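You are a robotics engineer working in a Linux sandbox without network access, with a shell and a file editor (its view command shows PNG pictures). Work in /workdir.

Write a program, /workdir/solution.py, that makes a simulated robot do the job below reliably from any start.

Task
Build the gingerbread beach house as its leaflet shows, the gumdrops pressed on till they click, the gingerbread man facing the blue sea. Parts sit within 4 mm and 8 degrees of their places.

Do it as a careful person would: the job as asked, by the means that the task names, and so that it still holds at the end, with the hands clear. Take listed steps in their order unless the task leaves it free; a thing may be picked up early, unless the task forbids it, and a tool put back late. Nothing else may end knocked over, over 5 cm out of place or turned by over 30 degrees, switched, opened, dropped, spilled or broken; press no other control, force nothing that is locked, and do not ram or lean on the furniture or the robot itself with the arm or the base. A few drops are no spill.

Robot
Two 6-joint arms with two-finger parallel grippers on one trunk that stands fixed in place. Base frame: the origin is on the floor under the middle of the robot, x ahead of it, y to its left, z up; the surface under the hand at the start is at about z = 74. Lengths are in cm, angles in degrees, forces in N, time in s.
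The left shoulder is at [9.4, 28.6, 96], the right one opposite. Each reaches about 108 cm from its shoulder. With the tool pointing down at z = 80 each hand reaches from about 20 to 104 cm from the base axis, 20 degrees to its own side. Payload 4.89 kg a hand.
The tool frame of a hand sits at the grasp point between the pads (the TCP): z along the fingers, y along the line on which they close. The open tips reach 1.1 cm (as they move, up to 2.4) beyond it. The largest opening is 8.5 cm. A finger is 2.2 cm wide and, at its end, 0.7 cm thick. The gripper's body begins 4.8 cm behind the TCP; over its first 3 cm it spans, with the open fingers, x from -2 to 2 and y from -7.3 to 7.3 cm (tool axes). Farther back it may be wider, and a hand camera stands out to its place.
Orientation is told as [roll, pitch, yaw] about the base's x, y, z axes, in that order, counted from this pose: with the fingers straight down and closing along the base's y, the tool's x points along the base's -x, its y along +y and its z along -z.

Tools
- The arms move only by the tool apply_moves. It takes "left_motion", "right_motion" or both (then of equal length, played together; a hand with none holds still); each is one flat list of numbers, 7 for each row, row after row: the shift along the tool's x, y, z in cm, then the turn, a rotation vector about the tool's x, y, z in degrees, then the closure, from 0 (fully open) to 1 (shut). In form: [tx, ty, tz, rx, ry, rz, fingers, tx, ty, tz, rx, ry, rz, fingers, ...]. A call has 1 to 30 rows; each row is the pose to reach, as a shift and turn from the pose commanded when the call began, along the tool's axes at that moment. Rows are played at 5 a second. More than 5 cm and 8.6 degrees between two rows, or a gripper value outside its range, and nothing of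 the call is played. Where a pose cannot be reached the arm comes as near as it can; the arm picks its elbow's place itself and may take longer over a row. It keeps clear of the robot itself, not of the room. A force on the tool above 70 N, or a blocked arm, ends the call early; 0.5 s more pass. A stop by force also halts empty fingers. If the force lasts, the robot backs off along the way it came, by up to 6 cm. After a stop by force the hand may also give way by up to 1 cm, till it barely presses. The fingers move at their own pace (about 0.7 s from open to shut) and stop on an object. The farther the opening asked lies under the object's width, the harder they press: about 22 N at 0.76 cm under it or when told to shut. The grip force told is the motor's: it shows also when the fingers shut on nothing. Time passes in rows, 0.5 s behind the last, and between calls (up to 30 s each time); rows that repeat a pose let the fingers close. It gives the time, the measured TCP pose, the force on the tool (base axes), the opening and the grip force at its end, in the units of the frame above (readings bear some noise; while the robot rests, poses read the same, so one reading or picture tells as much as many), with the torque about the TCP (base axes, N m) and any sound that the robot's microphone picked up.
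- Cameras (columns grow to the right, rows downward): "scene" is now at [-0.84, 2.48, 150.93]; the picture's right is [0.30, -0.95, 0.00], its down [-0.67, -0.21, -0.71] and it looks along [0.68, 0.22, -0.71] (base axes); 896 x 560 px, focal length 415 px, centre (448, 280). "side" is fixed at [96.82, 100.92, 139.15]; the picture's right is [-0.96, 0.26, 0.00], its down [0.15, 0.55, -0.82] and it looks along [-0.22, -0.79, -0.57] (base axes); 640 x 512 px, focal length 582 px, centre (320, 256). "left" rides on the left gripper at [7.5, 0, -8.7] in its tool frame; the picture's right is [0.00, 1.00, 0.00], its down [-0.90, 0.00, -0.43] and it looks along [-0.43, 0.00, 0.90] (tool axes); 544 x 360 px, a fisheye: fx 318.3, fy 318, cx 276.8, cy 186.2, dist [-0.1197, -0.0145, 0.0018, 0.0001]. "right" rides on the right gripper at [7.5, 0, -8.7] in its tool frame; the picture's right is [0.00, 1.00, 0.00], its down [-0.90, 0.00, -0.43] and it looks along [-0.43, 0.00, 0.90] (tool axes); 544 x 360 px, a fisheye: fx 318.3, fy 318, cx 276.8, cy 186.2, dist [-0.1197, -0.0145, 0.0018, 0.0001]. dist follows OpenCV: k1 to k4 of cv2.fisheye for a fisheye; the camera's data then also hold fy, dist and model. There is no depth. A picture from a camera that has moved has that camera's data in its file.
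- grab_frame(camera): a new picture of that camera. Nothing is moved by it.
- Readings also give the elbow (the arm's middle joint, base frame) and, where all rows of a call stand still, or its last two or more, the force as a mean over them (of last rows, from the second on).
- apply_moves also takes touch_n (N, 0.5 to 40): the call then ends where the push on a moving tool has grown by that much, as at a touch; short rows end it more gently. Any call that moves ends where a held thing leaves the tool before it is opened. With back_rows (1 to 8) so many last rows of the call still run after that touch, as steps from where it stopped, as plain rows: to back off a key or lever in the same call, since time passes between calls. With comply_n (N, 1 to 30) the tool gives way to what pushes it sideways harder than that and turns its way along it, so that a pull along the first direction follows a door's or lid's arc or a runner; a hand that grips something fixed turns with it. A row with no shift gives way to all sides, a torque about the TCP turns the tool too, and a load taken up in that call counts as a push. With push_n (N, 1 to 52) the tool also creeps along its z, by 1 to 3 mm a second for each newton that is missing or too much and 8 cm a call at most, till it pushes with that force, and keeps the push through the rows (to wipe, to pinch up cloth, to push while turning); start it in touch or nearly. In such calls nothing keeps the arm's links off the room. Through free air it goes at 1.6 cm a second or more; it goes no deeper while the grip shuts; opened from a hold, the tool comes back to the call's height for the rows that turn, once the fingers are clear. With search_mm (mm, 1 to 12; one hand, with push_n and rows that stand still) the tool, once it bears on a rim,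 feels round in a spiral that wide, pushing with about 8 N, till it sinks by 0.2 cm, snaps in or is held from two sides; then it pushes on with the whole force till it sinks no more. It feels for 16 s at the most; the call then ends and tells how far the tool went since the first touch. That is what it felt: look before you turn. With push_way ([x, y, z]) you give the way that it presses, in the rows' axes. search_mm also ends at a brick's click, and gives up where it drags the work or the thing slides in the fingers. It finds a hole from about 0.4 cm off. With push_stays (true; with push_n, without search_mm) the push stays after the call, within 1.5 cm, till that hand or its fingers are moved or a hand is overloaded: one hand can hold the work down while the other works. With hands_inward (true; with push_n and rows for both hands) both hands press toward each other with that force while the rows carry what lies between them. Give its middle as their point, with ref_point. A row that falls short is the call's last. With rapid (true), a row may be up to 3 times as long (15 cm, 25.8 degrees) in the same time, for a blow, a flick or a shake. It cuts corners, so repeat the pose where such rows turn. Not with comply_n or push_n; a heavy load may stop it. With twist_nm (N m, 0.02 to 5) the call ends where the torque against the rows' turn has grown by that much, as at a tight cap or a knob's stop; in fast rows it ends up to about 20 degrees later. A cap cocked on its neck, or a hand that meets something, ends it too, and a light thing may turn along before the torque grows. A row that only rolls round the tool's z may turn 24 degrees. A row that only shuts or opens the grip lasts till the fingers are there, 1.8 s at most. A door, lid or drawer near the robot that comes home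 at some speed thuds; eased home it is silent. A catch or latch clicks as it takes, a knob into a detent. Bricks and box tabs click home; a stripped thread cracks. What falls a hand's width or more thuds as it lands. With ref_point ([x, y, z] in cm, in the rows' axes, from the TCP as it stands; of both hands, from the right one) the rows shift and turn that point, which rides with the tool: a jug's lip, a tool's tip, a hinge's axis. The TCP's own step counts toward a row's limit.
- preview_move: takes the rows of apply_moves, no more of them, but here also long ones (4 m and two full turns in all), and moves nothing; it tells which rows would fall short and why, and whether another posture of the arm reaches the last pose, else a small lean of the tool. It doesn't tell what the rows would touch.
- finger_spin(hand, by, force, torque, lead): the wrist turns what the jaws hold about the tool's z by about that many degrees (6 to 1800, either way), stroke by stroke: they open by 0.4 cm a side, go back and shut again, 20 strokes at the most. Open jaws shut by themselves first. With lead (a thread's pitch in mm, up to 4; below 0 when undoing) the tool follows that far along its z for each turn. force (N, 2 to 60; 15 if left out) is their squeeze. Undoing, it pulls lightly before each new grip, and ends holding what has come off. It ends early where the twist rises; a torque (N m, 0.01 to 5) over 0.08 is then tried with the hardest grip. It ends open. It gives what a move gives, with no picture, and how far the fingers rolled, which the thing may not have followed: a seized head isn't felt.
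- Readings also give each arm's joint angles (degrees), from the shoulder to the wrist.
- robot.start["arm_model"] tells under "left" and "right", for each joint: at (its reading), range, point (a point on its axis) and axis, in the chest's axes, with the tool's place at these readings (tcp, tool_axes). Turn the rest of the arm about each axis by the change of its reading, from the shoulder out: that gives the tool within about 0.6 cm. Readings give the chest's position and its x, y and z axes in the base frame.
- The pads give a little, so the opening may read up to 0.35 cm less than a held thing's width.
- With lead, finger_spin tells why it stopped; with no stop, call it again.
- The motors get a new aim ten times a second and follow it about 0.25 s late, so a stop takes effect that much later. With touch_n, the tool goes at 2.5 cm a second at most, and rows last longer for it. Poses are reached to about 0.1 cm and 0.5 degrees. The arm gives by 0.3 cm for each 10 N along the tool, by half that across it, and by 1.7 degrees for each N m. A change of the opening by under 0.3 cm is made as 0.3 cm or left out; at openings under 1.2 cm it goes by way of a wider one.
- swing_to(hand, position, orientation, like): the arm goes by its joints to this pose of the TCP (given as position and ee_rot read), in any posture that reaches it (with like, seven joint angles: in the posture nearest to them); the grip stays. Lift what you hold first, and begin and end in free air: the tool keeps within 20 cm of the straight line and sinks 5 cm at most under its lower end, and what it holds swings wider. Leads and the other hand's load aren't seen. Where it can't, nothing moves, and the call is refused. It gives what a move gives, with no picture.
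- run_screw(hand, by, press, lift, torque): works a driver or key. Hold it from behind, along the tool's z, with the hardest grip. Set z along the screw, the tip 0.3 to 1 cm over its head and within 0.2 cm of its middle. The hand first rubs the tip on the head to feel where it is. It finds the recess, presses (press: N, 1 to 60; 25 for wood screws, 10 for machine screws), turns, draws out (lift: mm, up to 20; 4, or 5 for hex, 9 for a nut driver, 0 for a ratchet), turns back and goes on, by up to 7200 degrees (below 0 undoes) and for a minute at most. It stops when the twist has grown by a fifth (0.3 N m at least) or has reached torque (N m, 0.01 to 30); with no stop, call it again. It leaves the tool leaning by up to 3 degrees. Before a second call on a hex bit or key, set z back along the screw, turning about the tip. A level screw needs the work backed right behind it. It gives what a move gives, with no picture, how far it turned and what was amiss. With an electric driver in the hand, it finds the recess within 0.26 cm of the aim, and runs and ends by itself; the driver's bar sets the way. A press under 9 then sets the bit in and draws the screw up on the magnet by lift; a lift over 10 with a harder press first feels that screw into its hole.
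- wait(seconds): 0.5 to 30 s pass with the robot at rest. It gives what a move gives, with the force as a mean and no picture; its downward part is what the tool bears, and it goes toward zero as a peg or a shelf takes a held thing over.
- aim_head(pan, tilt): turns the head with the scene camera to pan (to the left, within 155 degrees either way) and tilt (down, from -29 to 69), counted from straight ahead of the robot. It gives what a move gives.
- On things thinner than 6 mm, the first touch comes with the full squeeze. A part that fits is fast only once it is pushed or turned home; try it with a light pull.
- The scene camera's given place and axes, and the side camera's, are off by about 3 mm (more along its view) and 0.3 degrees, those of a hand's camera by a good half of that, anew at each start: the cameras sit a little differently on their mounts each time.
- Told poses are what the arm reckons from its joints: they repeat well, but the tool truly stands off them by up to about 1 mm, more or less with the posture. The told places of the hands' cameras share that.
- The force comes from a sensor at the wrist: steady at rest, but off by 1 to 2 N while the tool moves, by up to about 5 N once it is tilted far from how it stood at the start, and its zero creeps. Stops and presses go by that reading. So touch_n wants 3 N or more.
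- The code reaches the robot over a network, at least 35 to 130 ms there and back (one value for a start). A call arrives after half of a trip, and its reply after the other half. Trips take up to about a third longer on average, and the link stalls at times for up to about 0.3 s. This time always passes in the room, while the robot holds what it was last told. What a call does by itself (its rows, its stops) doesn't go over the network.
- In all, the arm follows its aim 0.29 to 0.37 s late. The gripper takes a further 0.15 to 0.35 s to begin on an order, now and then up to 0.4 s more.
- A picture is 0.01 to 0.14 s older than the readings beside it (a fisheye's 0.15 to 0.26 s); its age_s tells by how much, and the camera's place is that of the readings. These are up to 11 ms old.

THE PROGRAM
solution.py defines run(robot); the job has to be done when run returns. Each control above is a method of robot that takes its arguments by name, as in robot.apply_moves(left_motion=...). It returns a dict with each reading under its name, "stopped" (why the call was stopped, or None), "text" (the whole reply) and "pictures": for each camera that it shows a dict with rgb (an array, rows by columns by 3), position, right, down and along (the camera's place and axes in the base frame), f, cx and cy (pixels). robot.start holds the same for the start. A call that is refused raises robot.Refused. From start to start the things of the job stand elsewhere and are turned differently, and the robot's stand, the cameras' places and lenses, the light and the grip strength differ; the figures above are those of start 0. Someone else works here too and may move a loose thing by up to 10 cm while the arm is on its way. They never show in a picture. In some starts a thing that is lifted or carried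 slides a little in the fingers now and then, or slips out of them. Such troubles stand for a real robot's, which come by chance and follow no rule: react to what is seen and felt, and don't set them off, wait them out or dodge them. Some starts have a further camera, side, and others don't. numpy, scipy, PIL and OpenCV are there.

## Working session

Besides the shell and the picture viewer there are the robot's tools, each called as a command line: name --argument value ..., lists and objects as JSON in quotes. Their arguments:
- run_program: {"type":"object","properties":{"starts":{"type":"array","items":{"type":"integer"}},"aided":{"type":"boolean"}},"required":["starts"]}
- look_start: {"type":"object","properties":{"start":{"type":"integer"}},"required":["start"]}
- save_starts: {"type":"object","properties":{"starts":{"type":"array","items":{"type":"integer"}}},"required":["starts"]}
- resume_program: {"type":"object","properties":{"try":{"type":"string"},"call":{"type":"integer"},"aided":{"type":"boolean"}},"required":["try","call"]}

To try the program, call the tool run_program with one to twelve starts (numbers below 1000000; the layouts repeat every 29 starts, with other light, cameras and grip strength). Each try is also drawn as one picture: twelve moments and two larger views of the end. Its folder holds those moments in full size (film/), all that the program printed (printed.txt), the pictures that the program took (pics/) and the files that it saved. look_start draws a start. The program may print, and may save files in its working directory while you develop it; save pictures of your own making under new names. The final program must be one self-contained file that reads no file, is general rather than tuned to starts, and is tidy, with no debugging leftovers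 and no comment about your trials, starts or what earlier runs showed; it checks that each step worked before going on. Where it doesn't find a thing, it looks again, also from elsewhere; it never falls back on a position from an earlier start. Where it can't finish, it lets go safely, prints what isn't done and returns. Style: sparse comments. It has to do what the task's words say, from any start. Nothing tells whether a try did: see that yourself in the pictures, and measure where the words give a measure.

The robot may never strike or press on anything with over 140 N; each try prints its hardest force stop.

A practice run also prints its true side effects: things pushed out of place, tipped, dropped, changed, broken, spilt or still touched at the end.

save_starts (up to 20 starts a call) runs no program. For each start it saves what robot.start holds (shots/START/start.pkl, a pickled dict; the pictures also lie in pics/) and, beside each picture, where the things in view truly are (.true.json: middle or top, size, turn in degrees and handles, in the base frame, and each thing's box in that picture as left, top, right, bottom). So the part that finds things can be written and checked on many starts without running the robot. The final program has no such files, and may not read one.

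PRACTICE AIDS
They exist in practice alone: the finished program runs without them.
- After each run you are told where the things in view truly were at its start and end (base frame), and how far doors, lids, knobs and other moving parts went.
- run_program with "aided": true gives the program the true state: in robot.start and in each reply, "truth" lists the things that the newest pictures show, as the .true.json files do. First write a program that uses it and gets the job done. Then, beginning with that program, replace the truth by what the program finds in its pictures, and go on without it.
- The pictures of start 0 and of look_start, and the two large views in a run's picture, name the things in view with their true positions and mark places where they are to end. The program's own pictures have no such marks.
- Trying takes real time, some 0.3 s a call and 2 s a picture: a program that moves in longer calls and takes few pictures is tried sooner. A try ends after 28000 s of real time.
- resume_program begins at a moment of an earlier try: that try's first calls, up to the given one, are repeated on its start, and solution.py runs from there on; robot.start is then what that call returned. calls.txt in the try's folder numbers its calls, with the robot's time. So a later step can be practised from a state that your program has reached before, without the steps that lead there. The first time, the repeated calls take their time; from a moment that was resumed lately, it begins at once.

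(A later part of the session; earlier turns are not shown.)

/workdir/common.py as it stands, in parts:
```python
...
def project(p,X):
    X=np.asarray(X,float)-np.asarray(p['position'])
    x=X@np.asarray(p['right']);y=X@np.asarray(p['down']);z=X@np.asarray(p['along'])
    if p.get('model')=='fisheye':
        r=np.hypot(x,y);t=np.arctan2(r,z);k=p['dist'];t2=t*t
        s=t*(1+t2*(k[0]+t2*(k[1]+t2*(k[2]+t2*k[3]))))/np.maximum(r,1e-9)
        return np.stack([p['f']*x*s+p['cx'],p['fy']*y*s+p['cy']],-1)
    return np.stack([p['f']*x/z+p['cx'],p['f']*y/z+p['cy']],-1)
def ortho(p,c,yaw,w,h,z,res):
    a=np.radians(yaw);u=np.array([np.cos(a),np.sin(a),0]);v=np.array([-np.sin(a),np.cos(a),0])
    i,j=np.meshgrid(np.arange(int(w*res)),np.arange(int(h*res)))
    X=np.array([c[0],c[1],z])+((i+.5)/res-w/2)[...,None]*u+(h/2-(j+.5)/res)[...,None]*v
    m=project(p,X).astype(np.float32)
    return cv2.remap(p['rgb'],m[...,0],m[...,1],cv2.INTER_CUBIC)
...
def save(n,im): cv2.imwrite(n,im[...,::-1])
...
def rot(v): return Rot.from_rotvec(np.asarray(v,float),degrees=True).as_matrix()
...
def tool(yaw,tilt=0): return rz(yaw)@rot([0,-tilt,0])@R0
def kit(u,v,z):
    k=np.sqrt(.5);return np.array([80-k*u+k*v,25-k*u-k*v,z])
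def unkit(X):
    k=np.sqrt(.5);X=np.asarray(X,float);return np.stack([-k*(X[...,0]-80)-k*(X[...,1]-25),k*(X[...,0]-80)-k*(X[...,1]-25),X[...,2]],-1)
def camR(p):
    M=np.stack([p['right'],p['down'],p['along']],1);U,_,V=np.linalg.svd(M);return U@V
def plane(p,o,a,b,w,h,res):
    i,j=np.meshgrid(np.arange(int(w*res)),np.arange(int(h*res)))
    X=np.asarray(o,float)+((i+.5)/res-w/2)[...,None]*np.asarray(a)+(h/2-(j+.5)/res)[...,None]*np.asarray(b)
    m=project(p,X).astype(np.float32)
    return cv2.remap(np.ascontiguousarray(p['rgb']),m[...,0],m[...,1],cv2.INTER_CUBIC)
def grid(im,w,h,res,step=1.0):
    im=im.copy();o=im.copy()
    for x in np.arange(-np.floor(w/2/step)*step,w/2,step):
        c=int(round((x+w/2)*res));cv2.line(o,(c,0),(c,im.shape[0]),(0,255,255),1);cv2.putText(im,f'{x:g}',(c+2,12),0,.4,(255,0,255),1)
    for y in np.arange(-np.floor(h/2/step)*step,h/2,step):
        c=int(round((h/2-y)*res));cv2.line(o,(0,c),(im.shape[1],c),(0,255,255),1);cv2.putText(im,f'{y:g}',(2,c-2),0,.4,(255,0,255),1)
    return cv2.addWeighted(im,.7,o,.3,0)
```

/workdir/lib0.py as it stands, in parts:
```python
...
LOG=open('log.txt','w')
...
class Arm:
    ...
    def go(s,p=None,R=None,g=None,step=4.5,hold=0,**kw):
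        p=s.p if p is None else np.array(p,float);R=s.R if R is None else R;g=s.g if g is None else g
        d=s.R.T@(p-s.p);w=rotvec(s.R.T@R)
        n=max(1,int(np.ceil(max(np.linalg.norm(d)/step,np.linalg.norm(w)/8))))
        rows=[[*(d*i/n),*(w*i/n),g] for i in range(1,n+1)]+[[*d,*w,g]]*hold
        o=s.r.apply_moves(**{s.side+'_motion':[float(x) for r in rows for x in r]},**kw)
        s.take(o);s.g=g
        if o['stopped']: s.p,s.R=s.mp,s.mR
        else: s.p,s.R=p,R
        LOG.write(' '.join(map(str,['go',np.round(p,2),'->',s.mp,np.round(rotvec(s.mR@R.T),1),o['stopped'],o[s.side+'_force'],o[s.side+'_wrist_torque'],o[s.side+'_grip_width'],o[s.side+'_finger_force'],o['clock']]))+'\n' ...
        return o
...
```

View /workdir/v/a.png

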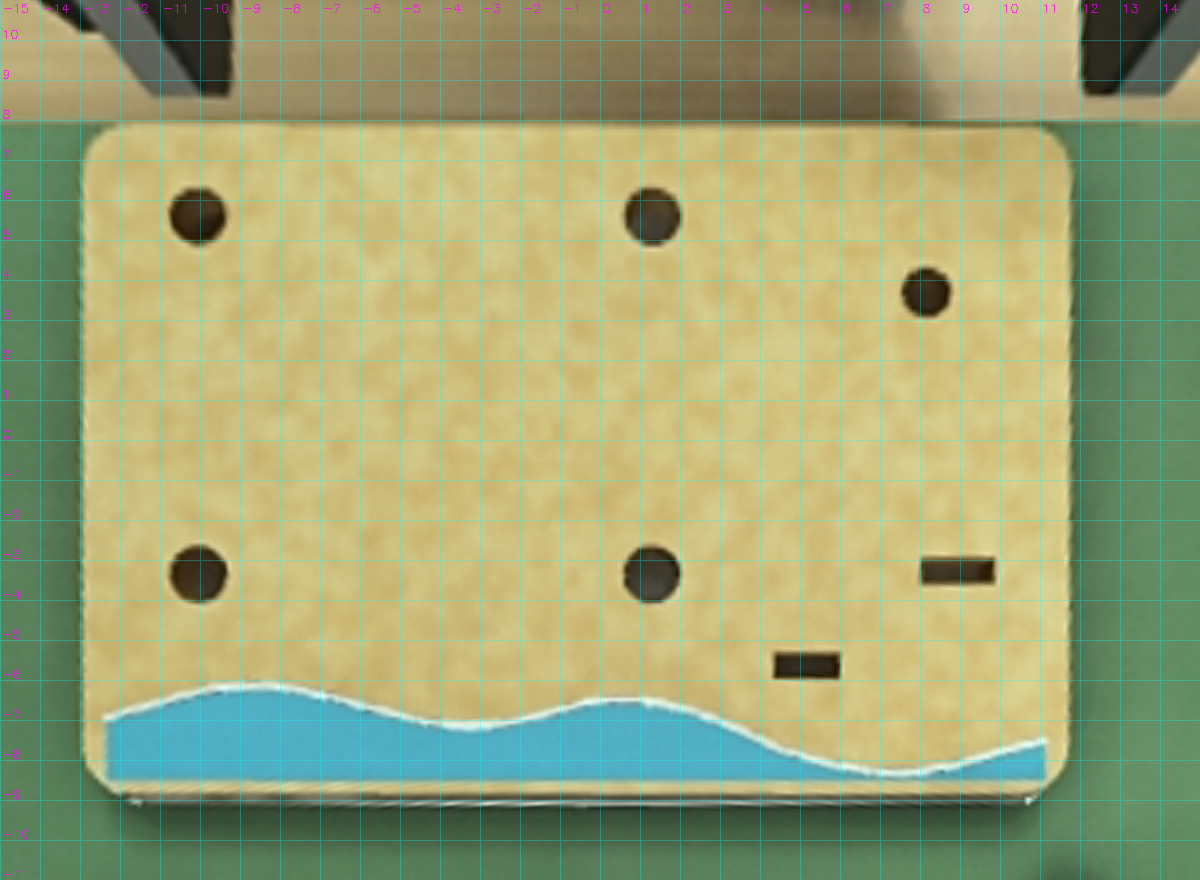

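```bash
cd /workdir; cat > a2.py <<'E'
from common import *
from scipy.optimize import least_squares
from scipy import ndimage as ni
P=pickle.load(open('runs/004_start3/P.pkl','rb'))[:13]
F=np.array([(-10.05,5.6),(1.3,5.6),(-10.05,-3.35),(1.3,-3.35),(8.15,3.7),(8.9,-3.25),(5.15,-5.65)])+[-1,8]
X0=np.array([kit(u,v,76.9) for u,v in F])
def corr(p,c):
    R=camR(p);q=dict(p);q['position']=p['position']+R@c[:3];R=R@rot(c[3:6]);q['right'],q['down'],q['along']=R.T;return q
def obs(X,c):
    O=[]
    for i,(p,*_) in enumerate(P):
        q=corr(p,c)
        for j,x in enumerate(X):
            px=project(q,x)
            if not(15<px[0]<529 and 12<px[1]<348): continue
            im=ortho(q,x,-135,3.6,3.6,x[2],40).astype(float).sum(2)
            bg=np.percentile(im,70);fg=np.percentile(im,4)
            m=im<(bg+fg)/2
            lab,n=ni.label(m);k=lab[72,72]
            if k==0: continue
            m=lab==k
            if m[0].any() or m[-1].any() or m[:,0].any() or m[:,-1].any(): continue
            yy,xx=np.nonzero(m);d=np.array([(xx.mean()+.5)/40-1.8,1.8-(yy.mean()+.5)/40])
            y=x+kit(*d,0)-kit(0,0,0)
            O.append((i,j,project(q,y),m.sum()/1600,xx.std()/40,yy.std()/40))
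    return O
X=X0;c=np.zeros(6)
for it in range(3):
    O=obs(X,c)
    def f(a):
        X=np.c_[a[7:].reshape(-1,2),np.full(7,a[6])];Q=[corr(p[0],a[:6]) for p in P]
        return np.concatenate([project(Q[i],X[j])-px for i,j,px,*_ in O])
    s=least_squares(f,np.r_[c,X[0,2],X[:,:2].ravel()],loss='soft_l1')
    a=s.x;c=a[:6];X=np.c_[a[7:].reshape(-1,2),np.full(7,a[6])]
    print(np.round(c,3),a[6],s.fun.std())
print(np.round(unkit(X),3))
print(np.round(np.sqrt(np.diag(np.linalg.inv(s.jac.T@s.jac)))[:9],3))
r=s.fun.reshape(-1,2)
for i in range(len(P)):
    m=[k for k,o in enumerate(O) if o[0]==i]
    if m: print(i,len(m),np.round(r[m].mean(0),2),np.round(r[m].std(0),2))
for j in range(7):
    A=np.array([o[3:] for o in O if o[1]==j]);m=np.median(A,0);print(j,np.round([2*np.sqrt(m[0]/np.pi),m[1]*12**.5,m[2]*12**.5],3))
np.save('c004.npy',c)
E
python3 a2.py
```

```text
[ 0.195  0.124  0.184  0.013  0.005 -0.139] 76.59410818342658 0.22764993502720926
[ 0.2    0.134  0.183  0.034 -0.001 -0.142] 76.5945510628886 0.22970858971775948
[ 0.198  0.133  0.183  0.034  0.007 -0.147] 76.59328902333833 0.22938517581228846
[[-11.317  13.877  76.593]
 [  0.114  13.9    76.593]
 [-11.301   4.852  76.593]
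 [  0.12    4.873  76.593]
 [  7.034  11.998  76.593]
 [  7.844   4.983  76.593]
 [  4.039   2.569  76.593]]
[0.058 0.071 0.073 0.142 0.149 0.135 0.061 0.047 0.043]
0 7 [-0.1   0.18] [0.07 0.06]
1 7 [-0.14  0.13] [0.13 0.05]
2 7 [0.12 0.01] [0.12 0.12]
3 7 [-0.09  0.35] [0.12 0.11]
4 7 [0.2 0. ] [0.15 0.2 ]
5 7 [0.12 0.07] [0.14 0.22]
6 5 [-0.22 -0.2 ] [0.08 0.15]
7 7 [ 0.05 -0.22] [0.21 0.1 ]
8 5 [-0.46 -0.11] [0.11 0.07]
9 6 [0.14 0.01] [0.14 0.16]
10 6 [ 0.19 -0.07] [0.21 0.11]
11 6 [ 0.25 -0.19] [0.17 0.08]
12 6 [-0.26 -0.07] [0.21 0.22]
0 [1.431 1.245 1.239]
1 [1.441 1.249 1.243]
2 [1.425 1.245 1.226]
3 [1.441 1.252 1.247]
4 [1.242 1.074 1.076]
5 [1.258 1.853 0.662]
6 [1.182 1.669 0.662]
```

```bash
cd /workdir; cat >> common.py <<'E'
def corr(p,c):
    R=camR(p);q=dict(p);q['position']=p['position']+R@c[:3];R=R@rot(c[3:6]);q['right'],q['down'],q['along']=R.T;return q
U=kit(1,0,0)-kit(0,0,0);V=kit(0,1,0)-kit(0,0,0);Z=np.array([0,0,1.])
E
cat > a3.py <<'E'
from common import *
P=pickle.load(open('runs/004_start3/P.pkl','rb'));c=np.load('c004.npy')
Q=[corr(p[0],c) for p in P]
for t in P[19][1]: print(t['name'],np.round(unkit(t['centre']),2),t['size'],t['foot_top_z'])
def pl(i,o,a,b,w,h,res=60): return grid(plane(Q[i],kit(*o),a,b,w,h,res),w,h,res)
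A=pl(20,(-28.25,-13.4,78),U,Z,13,8)
B=pl(19,(-28.25,-4.2,81),U,Z,13,8)
C=pl(31,(-26.7,10.5,75.7),U,V,15,13,52)
D=pl(27,(-12.15,-9.5,75.45),U,V,15,13,52)
save('v/a.png',np.vstack([np.hstack([A,B]),np.hstack([C,D])]))
A=pl(34,(20.5,-12.7,78),U,Z,13,8)
B=pl(36,(23.05,-5.9,79),U,Z,13,8)
save('v/b.png',np.hstack([A,B]))
E
python3 a3.py
```

```text
candy stilt [ 15.77 -12.66  77.9 ] [1.4, 1.4, 6.0] [74.9, 80.9]
candy stilt [ 20.58 -12.66  77.9 ] [1.4, 1.4, 6.0] [74.9, 80.9]
candy stilt [ 25.31 -12.73  77.9 ] [1.4, 1.4, 6.0] [74.9, 80.9]
candy stilt [ 30.12 -12.73  77.9 ] [1.4, 1.4, 6.0] [74.9, 80.9]
gingerbread deck [-26.73  10.47  76.  ] [14.0, 11.6, 2.2] [74.9, 77.1]
gingerbread gable [-28.28   0.71  79.8 ] [11.6, 0.6, 9.5] [75.1, 84.6]
gingerbread wall [-28.28  -8.49  77.6 ] [8.4, 0.6, 5.5] [74.9, 80.4]
gingerbread roof [-12.16  -9.48  75.8 ] [5.9, 8.8, 1.9] [74.9, 76.8]
gingerbread gable [-28.21  -3.89  79.8 ] [11.6, 0.6, 9.5] [75.1, 84.6]
gingerbread wall [-28.21 -13.08  77.6 ] [8.4, 0.6, 5.5] [74.9, 80.4]
gingerbread roof [-2.97 -9.48 75.8 ] [5.9, 8.8, 1.9] [74.9, 76.8]
ridge candy [-19.52  -9.48  76.2 ] [0.9, 8.8, 0.9] [75.7, 76.6]
palm trunk [28.78  2.33 81.6 ] [1.2, 1.2, 13.4] [74.9, 88.3]
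palm top [19.23  2.26 75.6 ] [6.6, 5.7, 1.5] [74.9, 76.4]
cookie surfboard [18.74 -5.87 78.6 ] [2.6, 0.6, 7.5] [74.9, 82.4]
gingerbread man [27.44 -5.94 78.3 ] [4.4, 0.6, 6.5] [75.1, 81.6]
```

View /workdir/v/a.png

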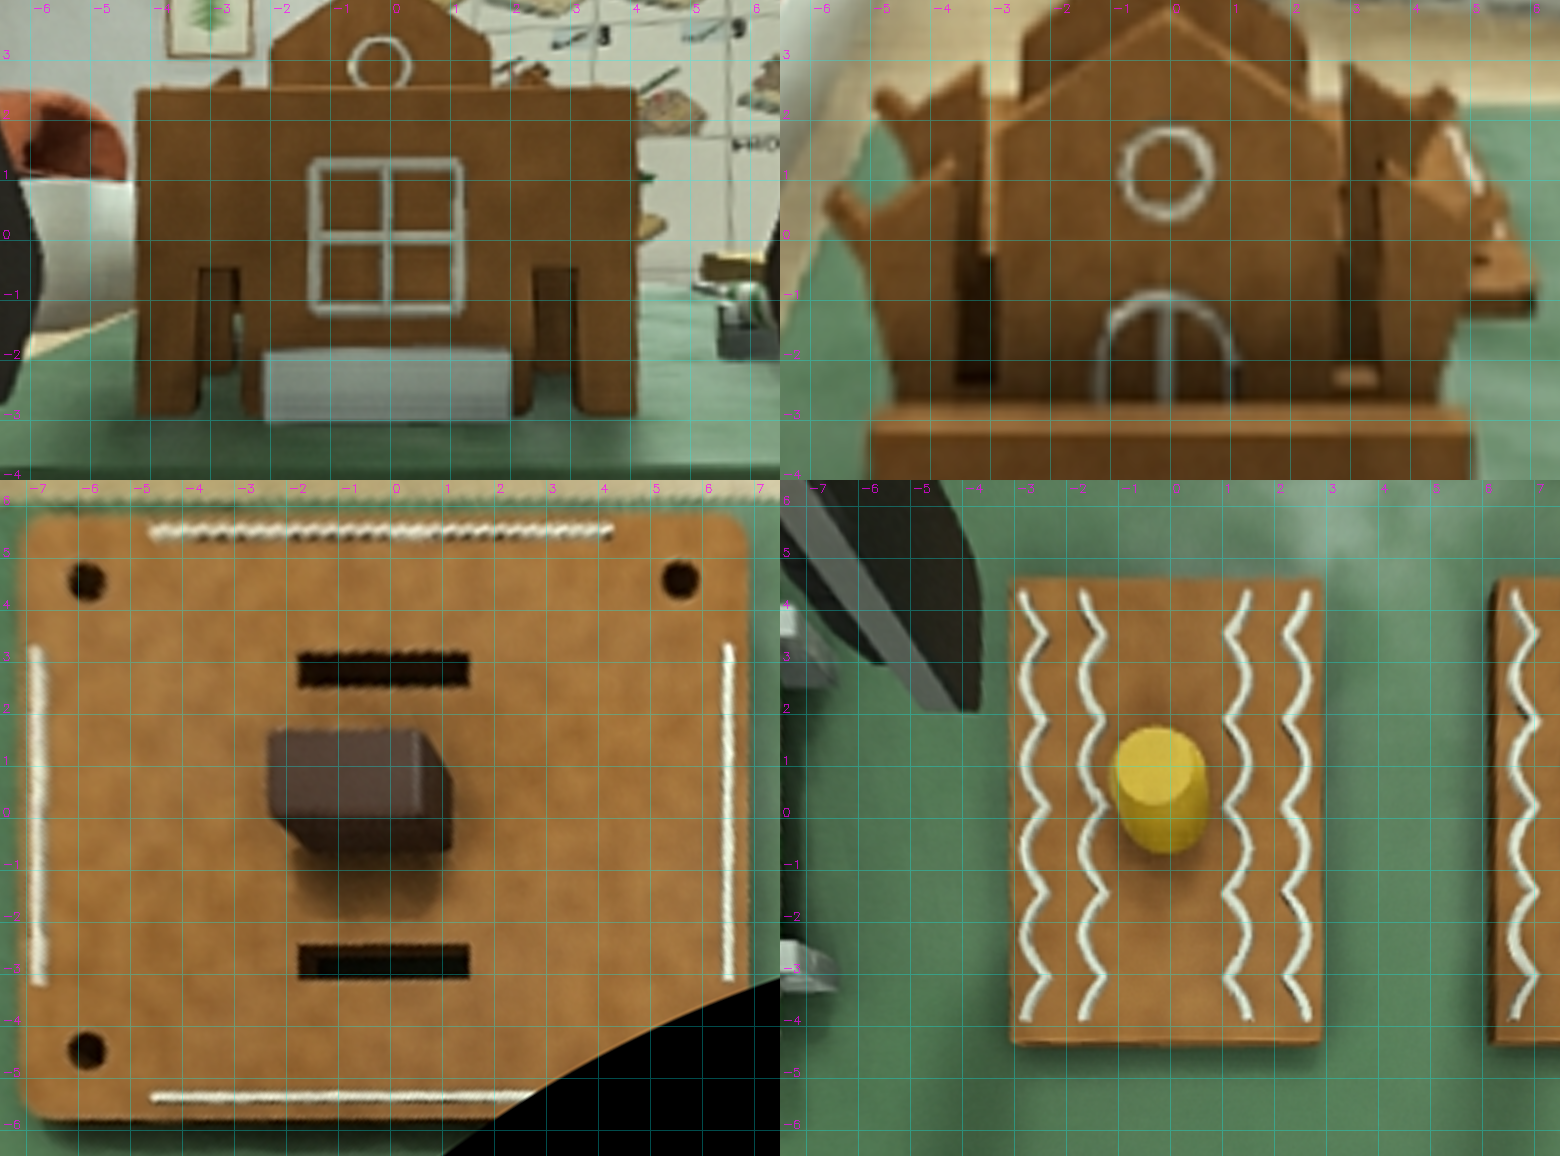

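View /workdir/v/b.png

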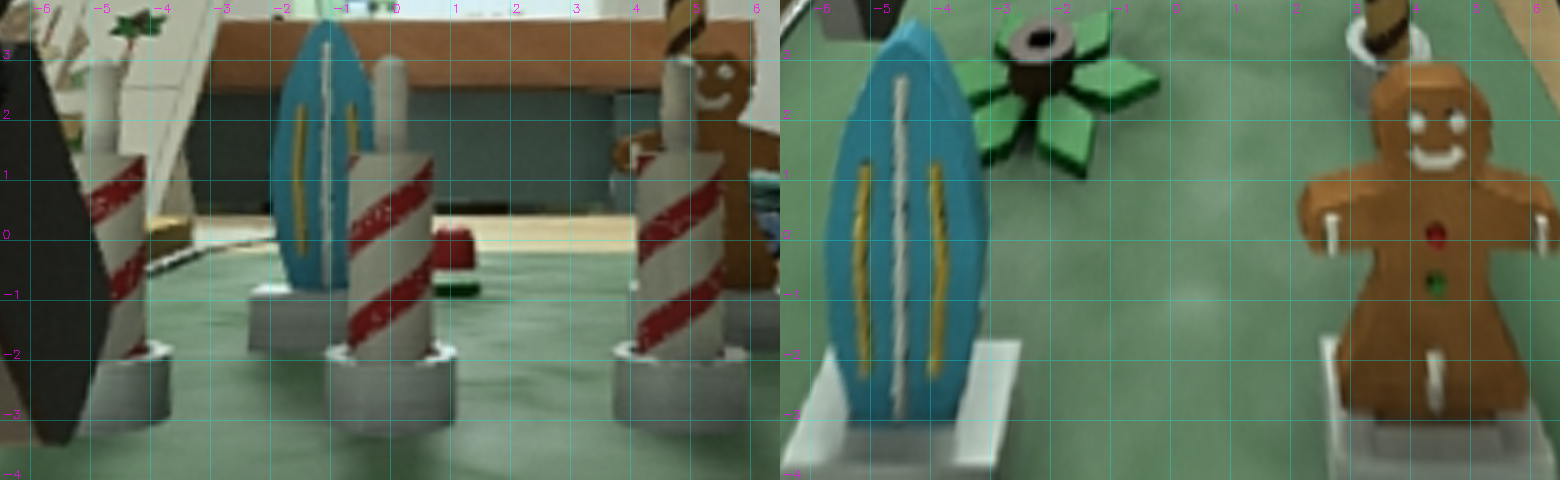

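```bash
cd /workdir; cat > a4.py <<'E'
from common import *
def ik(p,R,B=np.array([6,42,96.]),off=-13.39):
    z=R[:,2];d=p-24.21*z-B;rho=np.hypot(*d[:2]);phi=np.arctan2(d[1],d[0])-np.arcsin(off/rho)
    a1=np.array([-np.sin(phi),np.cos(phi),0]);r=np.array([np.cos(phi),np.sin(phi),0])
    a5=np.cross(z,a1);a5/=np.linalg.norm(a5);w=d-9.97*a5
    D=np.hypot(w@r,w[2]);q6=np.degrees(np.arctan2(-np.cross(-a5,R[:,0])@z,-a5@R[:,0]))
    return D,q6
print(ik(np.array([62,25,100.]),tool(-45)), ik(kit(-6,8,88),tool(-45,-15)))
for s in range(29):
    T=[t for f in glob.glob(f'shots/{s}/pics/*.true.json') for t in json.load(open(f))['things'] if 'deck' in t['name']][0]
    c=np.array(T['centre']);c[2]=75.75;out=[]
    for k in range(4):
        y=(T['yaw']+90*k+180)%360-180
        for t in range(0,70,2):
            R=tool(y,t);p=c+[0,0,0]-R[:,2]*2.43-R[:,0]*1.1+ np.array([np.cos(np.radians(y)),np.sin(np.radians(y)),0])*0
            D,q=ik(p,R)
            if D<80.7: out.append((y,k%2,t,round(q)));break
    print(s,c[:2],T['yaw'],out)
for nm,c,ys in [('gable1',kit(-28.25,.7,83.3),(45,-135)),('gable2',kit(-28.25,-3.9,83.3),(45,-135)),('wall',kit(-28.25,-8.5,79.3),(45,-135)),('hole',kit(-11.3,13.9,78),(-45,-20,0)),('holeup',kit(-11.3,13.9,83),(-45,-20,0)),('gableP',kit(-5.6,12.2,90),(45,-135)),('wallP',kit(-8.8,9.4,90),(-45,))]:
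    for y in ys:
        print(nm,y,[(t,*np.round(ik(c-tool(y,t)[:,2]*2.4,tool(y,t)),1).tolist()) for t in (0,10,20,30,40,50)])
E
python3 a4.py
```

```text
(np.float64(54.817049123973355), np.float64(-41.339464201183105)) (np.float64(82.35180193365164), np.float64(-37.9712395689628))
0 [106.4  33.7] 125.0 [(-55.0, 0, 42, -60), (35.0, 1, 34, 32)]
1 [106.3  36.5] -135.0 [(-45.0, 1, 32, -51), (45.0, 0, 42, 39)]
2 [106.4  34.2] -49.0 [(-49.0, 0, 36, -54), (41.0, 1, 40, 37)]
3 [106.3  36.5] -135.0 [(-45.0, 1, 32, -51), (45.0, 0, 42, 39)]
4 [109.4  34.6] 24.0 [(24.0, 0, 42, 19)]
5 [106.1  32.8] 147.0 [(-33.0, 0, 28, -36)]
6 [106.3  43.6] -135.0 [(-45.0, 1, 34, -56), (45.0, 0, 36, 36)]
7 [106.3  36.5] -135.0 [(-45.0, 1, 32, -51), (45.0, 0, 42, 39)]
8 [108.3  34.5] 74.0 [(-16.0, 1, 32, -19)]
9 [106.3  36.5] -135.0 [(-45.0, 1, 32, -51), (45.0, 0, 42, 39)]
10 [106.3  36.5] -135.0 [(-45.0, 1, 32, -51), (45.0, 0, 42, 39)]
11 [108.7  39.1] -52.0 [(38.0, 1, 50, 28)]
12 [110.1  36.6] 44.0 []
13 [107.7  31.9] -125.0 [(-35.0, 1, 34, -37)]
14 [106.2  33.9] -138.0 [(-48.0, 1, 34, -53), (42.0, 0, 40, 38)]
15 [106.3  36.5] -135.0 [(-45.0, 1, 32, -51), (45.0, 0, 42, 39)]
16 [106.2  35.1] -172.0 [(8.0, 0, 26, 4)]
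17 [106.3  36.5] -135.0 [(-45.0, 1, 32, -51), (45.0, 0, 42, 39)]
18 [106.3  36.5] -135.0 [(-45.0, 1, 32, -51), (45.0, 0, 42, 39)]
19 [108.8  38.3] -56.0 [(34.0, 1, 44, 26)]
20 [107.7  36. ] -136.0 [(-46.0, 1, 40, -51)]
21 [106.3  36.5] -135.0 [(-45.0, 1, 32, -51), (45.0, 0, 42, 39)]
22 [107.  35.] 155.0 [(-25.0, 0, 28, -29)]
23 [107.2  32.2] -136.0 [(-46.0, 1, 38, -49)]
24 [104.9  32.7] -58.0 [(-58.0, 0, 36, -64), (32.0, 1, 28, 30)]
25 [106.3  36.5] -135.0 [(-45.0, 1, 32, -51), (45.0, 0, 42, 39)]
26 [106.3  36.5] -135.0 [(-45.0, 1, 32, -51), (45.0, 0, 42, 39)]
27 [106.3  36.5] -135.0 [(-45.0, 1, 32, -51), (45.0, 0, 42, 39)]
28 [106.8  32. ] -38.0 [(-38.0, 0, 32, -41)]
gable1 45 [(0, 84.7, 35.4), (10, 81.3, 36.6), (20, 78.1, 37.1), (30, 75.4, 36.6), (40, 73.4, 34.9), (50, 72.3, 31.8)]
gable1 -135 [(0, 84.7, -144.6), (10, 88.4, -146.6), (20, 92.1, -149.2), (30, 95.9, -152.4), (40, 99.6, -156.1), (50, 103.1, -160.2)]
gable2 45 [(0, 81.6, 33.0), (10, 78.0, 34.2), (20, 74.8, 34.7), (30, 72.0, 34.2), (40, 69.9, 32.6), (50, 68.7, 29.6)]
gable2 -135 [(0, 81.6, -147.0), (10, 85.4, -148.9), (20, 89.3, -151.4), (30, 93.2, -154.5), (40, 96.9, -157.9), (50, 100.5, -161.8)]
wall 45 [(0, 78.1, 30.5), (10, 74.4, 31.7), (20, 71.1, 32.1), (30, 68.4, 31.7), (40, 66.5, 30.2), (50, 65.5, 27.3)]
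wall -135 [(0, 78.1, -149.5), (10, 82.0, -151.4), (20, 86.0, -153.8), (30, 90.0, -156.6), (40, 93.9, -159.9), (50, 97.7, -163.5)]
hole -45 [(0, 83.2, -41.6), (10, 79.3, -43.2), (20, 75.7, -43.9), (30, 72.6, -43.6), (40, 70.2, -42.2), (50, 68.7, -39.1)]
hole -20 [(0, 83.2, -16.6), (10, 78.6, -17.2), (20, 74.3, -17.4), (30, 70.7, -16.9), (40, 67.9, -15.8), (50, 66.3, -14.0)]
hole 0 [(0, 83.2, 3.4), (10, 78.6, 3.5), (20, 74.5, 3.5), (30, 71.0, 3.4), (40, 68.4, 3.2), (50, 66.8, 2.8)]
holeup -45 [(0, 83.9, -41.6), (10, 79.9, -43.2), (20, 76.2, -43.9), (30, 72.9, -43.6), (40, 70.2, -42.2), (50, 68.4, -39.1)]
holeup -20 [(0, 83.9, -16.6), (10, 79.2, -17.2), (20, 74.8, -17.4), (30, 70.9, -16.9), (40, 67.9, -15.8), (50, 65.8, -14.0)]
holeup 0 [(0, 83.9, 3.4), (10, 79.2, 3.5), (20, 74.9, 3.5), (30, 71.2, 3.4), (40, 68.2, 3.2), (50, 66.3, 2.8)]
gableP 45 [(0, 80.9, 50.4), (10, 78.4, 52.4), (20, 76.0, 53.6), (30, 73.9, 53.8), (40, 72.3, 52.9), (50, 71.1, 50.4)]
gableP -135 [(0, 80.9, -129.6), (10, 83.6, -132.3), (20, 86.3, -135.6), (30, 89.1, -139.8), (40, 91.9, -144.7), (50, 94.6, -150.4)]
wallP -45 [(0, 80.3, -42.4), (10, 76.2, -44.0), (20, 72.3, -44.9), (30, 68.7, -44.9), (40, 65.7, -43.6), (50, 63.4, -40.7)]
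```

```bash
cd /workdir; python3 - <<'E'
s=open('lib0.py').read()
s=s.replace("        if o['stopped']: s.p,s.R=s.mp,s.mR","        if o['stopped'] or np.linalg.norm(s.mp-p)>.25: s.p,s.R=s.mp,s.mR")
open('lib0.py','w').write(s)
E
cat lib0.py > solution.py; cat >> solution.py <<'E'
def run(robot):
    L=Arm(robot);Q=Arm(robot,'right')
    P=[]
    def snap(c='left',tag=''):
        o=robot.grab_frame(camera=c);P.append((o['pictures'][c],o.get('truth'),L.mp,L.mR,tag,o['left_grip_width']));return o
    def tip(c,y,t,g=None,**k):
        R=tool(y,t);return L.go(np.array(c)-2.43*R[:,2],R,g,**k)
    cl=lambda w:1-w/8.5
    Q.go([45,-25,110]);Q.go(kit(34,-12,108),tool(45,64.5),1,hold=2)
    L.go([62,35,104],tool(-45),hold=2)
    for u,v,z,y,t in [(0,8,92,-45,0),(0,8,90,45,0),(0,6,88,90,0),(0,8,90,-90,0),(0,8,90,-135,0)]:
        L.go(kit(u,v,z),tool(y,t),hold=2);snap(tag='cal')
    S=kit(22,-12,102)
    L.go(kit(10,-5,104),tool(-45))
    for w in (8.5,6,3,1.4,0):
        tip(S,45,0,cl(w),hold=5);snap('right',f'g{w}');snap('left',f'g{w}')
    tip(S,-45,0,hold=2);snap('right','gside')
    tip(S-[0,0,8],-45,0,hold=2);snap('right','gside')
    tip(S-[0,0,8],45,0,hold=2);snap('right','gfront')
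    tip(S,45,0)
    def show(tag,c,y,t,w,up,dz=0,ys=(-45,)):
        c=kit(*c)
        tip(kit(*[np.sqrt(.5)*-(c[0]-80+c[1]-25),np.sqrt(.5)*(c[0]-80-c[1]+25)],97),y,t,cl(w))
        tip(c+[0,0,up],y,t,hold=2);snap('left',tag+' pre')
        tip(c,y,t,step=2,touch_n=8);tip(c,y,t,1,hold=3);LOG.write(L.o['text'][-600:]+'\n') if tag=='stilt' else 0
        snap('left',tag+' grip')
        tip(c+[0,0,up],y,t,step=1.5,hold=2);snap('left',tag+' up')
        tip([c[0],c[1],100],y,t)
        for yy in ys:
            tip(S+[0,0,dz],yy,t,hold=2);snap('right',tag+' show')
        tip([c[0],c[1],100],y,t);tip(c+[0,0,up],y,t);tip(c,y,t,step=1,touch_n=6);L.go(g=cl(w),hold=2);tip(c+[0,0,up],y,t)
        tip([c[0],c[1],97],y,t)
    show('stilt',(15.75,-12.7,77.4),-45,15,3,5,4,(-45,45))
    show('man',(27.44,-5.92,79.7),45,0,2.2,5,5,(-45,-135))
    show('surf',(18.74,-5.9,80),45,0,2.2,5,6)
    show('gable',(-28.25,-3.9,81.8),45,15,2.2,5,7,(-45,-135))
    show('trunk',(28.78,2.33,84.5),-45,0,3,5,8)
    show('top',(19.23,2.26,75.4),-45,0,3,5,1)
    pickle.dump(P,open('P.pkl','wb'))
E
```

```text
(no output)
```

run_program --starts '[3]' --aided true

```text
start 3: the program crashed; ended at 10 s after 5 calls; force stops 0; side effects: none; picture: runs/005_start3/film.png
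truly, at the start (base frame, cm): candy stilt middle [59.9, 22.8, 77.9], turned -135.0 degrees; candy stilt middle [56.5, 19.4, 77.9], turned -135.0 degrees; candy stilt middle [53.1, 16.1, 77.9], turned -135.0 degrees; candy stilt middle [49.7, 12.7, 77.9], turned -135.0 degrees; gingerbread deck middle [106.3, 36.5, 76.0], turned -135.0 degrees; gingerbread gable middle [100.5, 44.5, 79.8], turned -135.0 degrees; gingerbread wall middle [94.0, 51.0, 77.6], turned -135.0 degrees; gingerbread roof middle [81.9, 40.3, 75.8], turned -135.0 degrees; gingerbread gable middle [97.2, 47.7, 79.8], turned -135.0 degrees; gingerbread wall middle [90.7, 54.2, 77.6], turned -135.0 degrees; gingerbread roof middle [75.4, 33.8, 75.8], turned -135.0 degrees; ridge candy middle [87.1, 45.5, 76.2], turned -135.0 degrees; palm trunk middle [61.3, 3.0, 81.6], turned -135.0 degrees; palm top middle [68.0, 9.8, 75.6], turned -135.0 degrees; cookie surfboard middle [62.6, 15.9, 78.6], turned -135.0 degrees; gingerbread man middle [56.4, 9.8, 78.3], turned -135.0 degrees
truly, at the end (base frame, cm): candy stilt middle [59.9, 22.8, 77.9], turned -135.0 degrees; candy stilt middle [56.5, 19.4, 77.9], turned -135.0 degrees; candy stilt middle [53.1, 16.1, 77.9], turned -135.0 degrees; candy stilt middle [49.7, 12.7, 77.9], turned -135.0 degrees; gingerbread deck middle [106.3, 36.5, 76.0], turned -135.0 degrees; gingerbread gable middle [100.5, 44.5, 79.8], turned -135.0 degrees; gingerbread wall middle [94.0, 51.0, 77.6], turned -135.0 degrees; gingerbread roof middle [81.9, 40.3, 75.8], turned -135.0 degrees; gingerbread gable middle [97.2, 47.7, 79.8], turned -135.0 degrees; gingerbread wall middle [90.7, 54.2, 77.6], turned -135.0 degrees; gingerbread roof middle [75.4, 33.8, 75.8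], turned -135.0 degrees; ridge candy middle [87.1, 45.5, 76.2], turned -135.0 degrees; palm trunk middle [61.3, 3.0, 81.6], turned -135.0 degrees; palm top middle [68.0, 9.8, 75.6], turned -135.0 degrees; cookie surfboard middle [62.6, 15.9, 78.6], turned -135.0 degrees; gingerbread man middle [56.4, 9.8, 78.3], turned -135.0 degrees
Traceback (most recent call last):
  File "solution.py", line 39, in run
    L.go(kit(u,v,z),tool(y,t),hold=2);snap(tag='cal')
                                      ~~~~^^^^^^^^^^^
  File "solution.py", line 32, in snap
    o=robot.grab_frame(camera=c);P.append((o['pictures'][c],o.get('truth'),L.mp,L.mR,tag,o['left_grip_width']));return o
                                                                                         ~^^^^^^^^^^^^^^^^^^^
KeyError: 'left_grip_width'
```

```bash
cd /workdir; sed -i "s/tag,o\['left_grip_width'\]/tag,L.o['left_grip_width']/" solution.py
```

```text
(no output)
```

run_program --starts '[3]' --aided true

```text
start 3: the program ran to its end; ended at 221 s after 144 calls; force stops 1, the hardest at 94 N; side effects: gb leaves broken; picture: runs/006_start3/film.png
truly, at the start (base frame, cm): candy stilt middle [59.9, 22.8, 77.9], turned -135.0 degrees; candy stilt middle [56.5, 19.4, 77.9], turned -135.0 degrees; candy stilt middle [53.1, 16.1, 77.9], turned -135.0 degrees; candy stilt middle [49.7, 12.7, 77.9], turned -135.0 degrees; gingerbread deck middle [106.3, 36.5, 76.0], turned -135.0 degrees; gingerbread gable middle [100.5, 44.5, 79.8], turned -135.0 degrees; gingerbread wall middle [94.0, 51.0, 77.6], turned -135.0 degrees; gingerbread roof middle [81.9, 40.3, 75.8], turned -135.0 degrees; gingerbread gable middle [97.2, 47.7, 79.8], turned -135.0 degrees; gingerbread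 wall middle [90.7, 54.2, 77.6], turned -135.0 degrees; gingerbread roof middle [75.4, 33.8, 75.8], turned -135.0 degrees; ridge candy middle [87.1, 45.5, 76.2], turned -135.0 degrees; palm trunk middle [61.3, 3.0, 81.6], turned -135.0 degrees; palm top middle [68.0, 9.8, 75.6], turned -135.0 degrees; cookie surfboard middle [62.6, 15.9, 78.6], turned -135.0 degrees; gingerbread man middle [56.4, 9.8, 78.3], turned -135.0 degrees
truly, at the end (base frame, cm): candy stilt middle [59.9, 22.8, 77.9], turned -153.0 degrees; candy stilt middle [56.5, 19.4, 77.9], turned -135.0 degrees; candy stilt middle [53.1, 16.1, 77.9], turned -135.0 degrees; candy stilt middle [49.7, 12.7, 77.9], turned -135.0 degrees; gingerbread deck middle [106.3, 36.5, 76.0], turned -135.0 degrees; gingerbread gable middle [100.5, 44.5, 79.8], turned -135.0 degrees; gingerbread wall middle [94.0, 51.0, 77.6], turned -135.0 degrees; gingerbread roof middle [81.9, 40.3, 75.8], turned -135.0 degrees; gingerbread gable middle [97.3, 47.8, 79.8], turned -135.0 degrees; gingerbread wall middle [90.7, 54.2, 77.6], turned -135.0 degrees; gingerbread roof middle [75.4, 33.8, 75.8], turned -135.0 degrees; ridge candy middle [87.1, 45.5, 76.2], turned -135.0 degrees; palm trunk middle [61.2, 3.0, 81.6], turned -136.0 degrees; palm top middle [68.0, 9.8, 75.6], turned -135.0 degrees; cookie surfboard middle [62.6, 15.9, 78.6], turned -135.0 degrees; gingerbread man middle [56.4, 9.8, 78.3], turned -135.0 degrees
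```

```bash
cd /workdir; d=$(ls -d runs/*|tail -1); echo $d; cut -c1-190 $d/log.txt | sed -n '10,48p'; grep -v "None" $d/log.txt | grep ^go | cut -c1-300
```

```text
runs/006_start3
go [ 55.96  17.93 104.43] -> [ 55.97  17.94 104.44] [-0.1 -0.1 -0.2] None [0.2, 0.3, -0.4] [-0.02, 0.03, -0.01] 8.53 0.1 31.6
go [ 55.96  17.93 104.43] -> [ 55.97  17.94 104.44] [-0.1 -0.1 -0.2] None [0.1, 0.1, -0.3] [0.01, 0.0, 0.0] 6.05 0.0 34.3
go [ 55.96  17.93 104.43] -> [ 55.97  17.94 104.44] [-0.1 -0.1 -0.2] None [0.2, 0.2, -0.2] [-0.02, 0.03, 0.0] 3.05 0.0 37.0
go [ 55.96  17.93 104.43] -> [ 55.97  17.94 104.44] [-0.1 -0.1 -0.2] None [0.3, 0.0, -0.3] [0.02, 0.04, 0.0] 1.43 0.0 39.5
go [ 55.96  17.93 104.43] -> [ 55.97  17.94 104.44] [-0.1 -0.1 -0.2] None [0.3, 0.4, 0.0] [-0.04, 0.05, 0.0] 0.0 25.5 42.0
go [ 55.96  17.93 104.43] -> [ 55.99  17.93 104.47] [-0.2  0.1 -0. ] None [-0.1, -0.1, 0.0] [0.01, -0.02, 0.0] 0.0 24.9 45.7
go [55.96 17.93 96.43] -> [55.92 17.88 96.39] [ 0.  -0.1  0.1] None [-0.2, 0.5, 0.0] [-0.06, -0.03, 0.01] 0.0 25.9 47.3
go [55.96 17.93 96.43] -> [55.96 17.9  96.41] [0.1 0.  0. ] None [0.1, 0.3, 0.3] [-0.05, 0.0, 0.01] 0.0 25.2 51.0
go [ 55.96  17.93 104.43] -> [ 55.97  17.94 104.51] [ 0.1 -0.1 -0.1] None [-0.3, -0.1, 0.0] [0.02, -0.05, -0.02] 0.0 25.4 52.2
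go [59.44 23.29 99.35] -> [59.42 23.27 99.39] [0.2 0.1 0.1] None [-0.1, -0.6, 0.8] [0.11, 0.0, 0.01] 3.0 0.1 55.3
go [59.44 23.29 84.75] -> [59.4  23.31 84.75] [0.2 0.1 0.2] None [-0.1, -0.4, 1.0] [0.1, 0.0, 0.01] 3.0 0.0 57.2
go [59.44 23.29 79.75] -> [59.43 23.35 79.78] [0.1 0.1 0.2] None [-0.5, -0.9, 1.2] [0.18, -0.05, 0.04] 3.0 0.2 60.1
go [59.44 23.29 79.75] -> [59.42 23.35 79.78] [0.2 0.1 0.2] None [-0.4, -0.7, 1.5] [0.15, -0.04, 0.04] 1.4 35.0 62.0
es: [1.1, 25.6, 0.0, 121.8, 158.3, 79.9, -42.8]
left_elbow: [24.4, 41.01, 134.29]
right_position: [47.42, 9.38, 108.01]
right_ee_rot: [0.3, -64.3, 44.9]
right_force: [-2.0, 0.6, 1.9]
right_mean force: [-1.83, 0.73, 1.74]
right_wrist_torque: [-0.15, -0.05, -0.16]
right_grip_width: 0.0
right_finger_force: 18.6
right_joint angles: [36.5, 13.9, 0.0, 121.1, 199.1, 82.2, -3.7]
right_elbow: [13.81, -35.4, 137.2]
left joints allow a turn about the tool's z of: [130.0, -210.0]
chest position: [-0.02, 0.0, 96.0]
chest axes: [[1.0, 0.0, 0.0], [0.0, 1.0, 0.0], [0.0, 0.0, 1.0]]
head pan, tilt: [14.7, 44.6]
go [59.44 23.29 84.75] -> [59.43 23.34 84.75] [0.1 0.1 0.2] None [-0.5, -0.1, 0.2] [0.05, -0.08, 0.0] 1.4 34.6 64.0
go [ 59.44  23.29 102.35] -> [ 59.42  23.29 102.38] [0.2 0.2 0.2] None [-0.2, -0.2, 0.0] [0.06, -0.04, -0.01] 1.4 35.1 65.7
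go [ 55.51  18.37 108.35] -> [ 55.49  18.33 108.38] [0.1 0.1 0.2] None [0.2, -0.2, 0.5] [0.06, 0.05, -0.02] 1.4 35.1 67.2
go [ 55.51  17.48 108.35] -> [ 55.5   17.5  108.33] [-0.1 -0.1  0. ] None [0.3, -0.6, 0.7] [0.04, 0.06, 0.02] 1.4 35.1 70.8
go [ 59.44  23.29 102.35] -> [ 59.44  23.25 102.33] [-0.1 -0.1  0. ] None [-0.3, -0.8, 0.8] [0.14, -0.04, 0.04] 1.4 35.0 74.0
go [59.44 23.29 84.75] -> [59.38 23.3  84.78] [-0.  -0.1  0.1] None [0.5, -0.2, 0.7] [0.06, 0.08, 0.01] 1.4 34.7 75.5
go [59.44 23.29 79.75] -> [59.41 23.3  79.74] [-0.1 -0.1  0.1] None [-0.2, -0.7, 1.3] [0.16, -0.01, 0.03] 1.4 35.0 78.3
go [59.44 23.29 79.75] -> [59.41 23.31 79.74] [-0.1 -0.1  0.1] None [-0.2, -0.7, 1.2] [0.14, 0.0, 0.04] 3.05 0.0 80.0
go [59.44 23.29 84.75] -> [59.38 23.3  84.78] [-0.  -0.1  0.1] None [-0.2, -0.2, 0.7] [0.06, -0.01, 0.0] 3.05 0.0 81.1
go [59.44 23.29 99.35] -> [59.39 23.32 99.33] [-0.  -0.1  0.1] None [0.1, -0.5, 0.5] [0.1, 0.02, 0.0] 3.05 0.1 82.6
go [56.41  9.78 99.43] -> [56.97 13.03 99.06] [ -9.2  -5.6 -18.7] stopped in row 12 (left hand): the force on the tool passed its limit at 94 N (the readings are from after the stop) (hand o
go [56.41  9.78 99.43] -> [56.97 13.03 99.06] [ -9.2  -5.6 -18.7] stopped in row 12 (left hand): the force on the tool passed its limit at 94 N (the readings are from after the stop) (hand on the other arm); the commanded pose is now the measured one [0.8, 0.8, -0.4] [-0.03, 0.07, 0.02] 2.24 0.0 85.
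go [61.3   3.   86.93] -> [61.3   2.98 89.52] [ 0.   0.1 -0.3] stopped in row 4 (left hand): the force on the tool changed by as much as was asked; the commanded pose now lies on the row's line, as far along as the tool got [0.2, 0.0, 0.7] [0.02, -0.06, 0.0] 0.43 31.6 192.5
```

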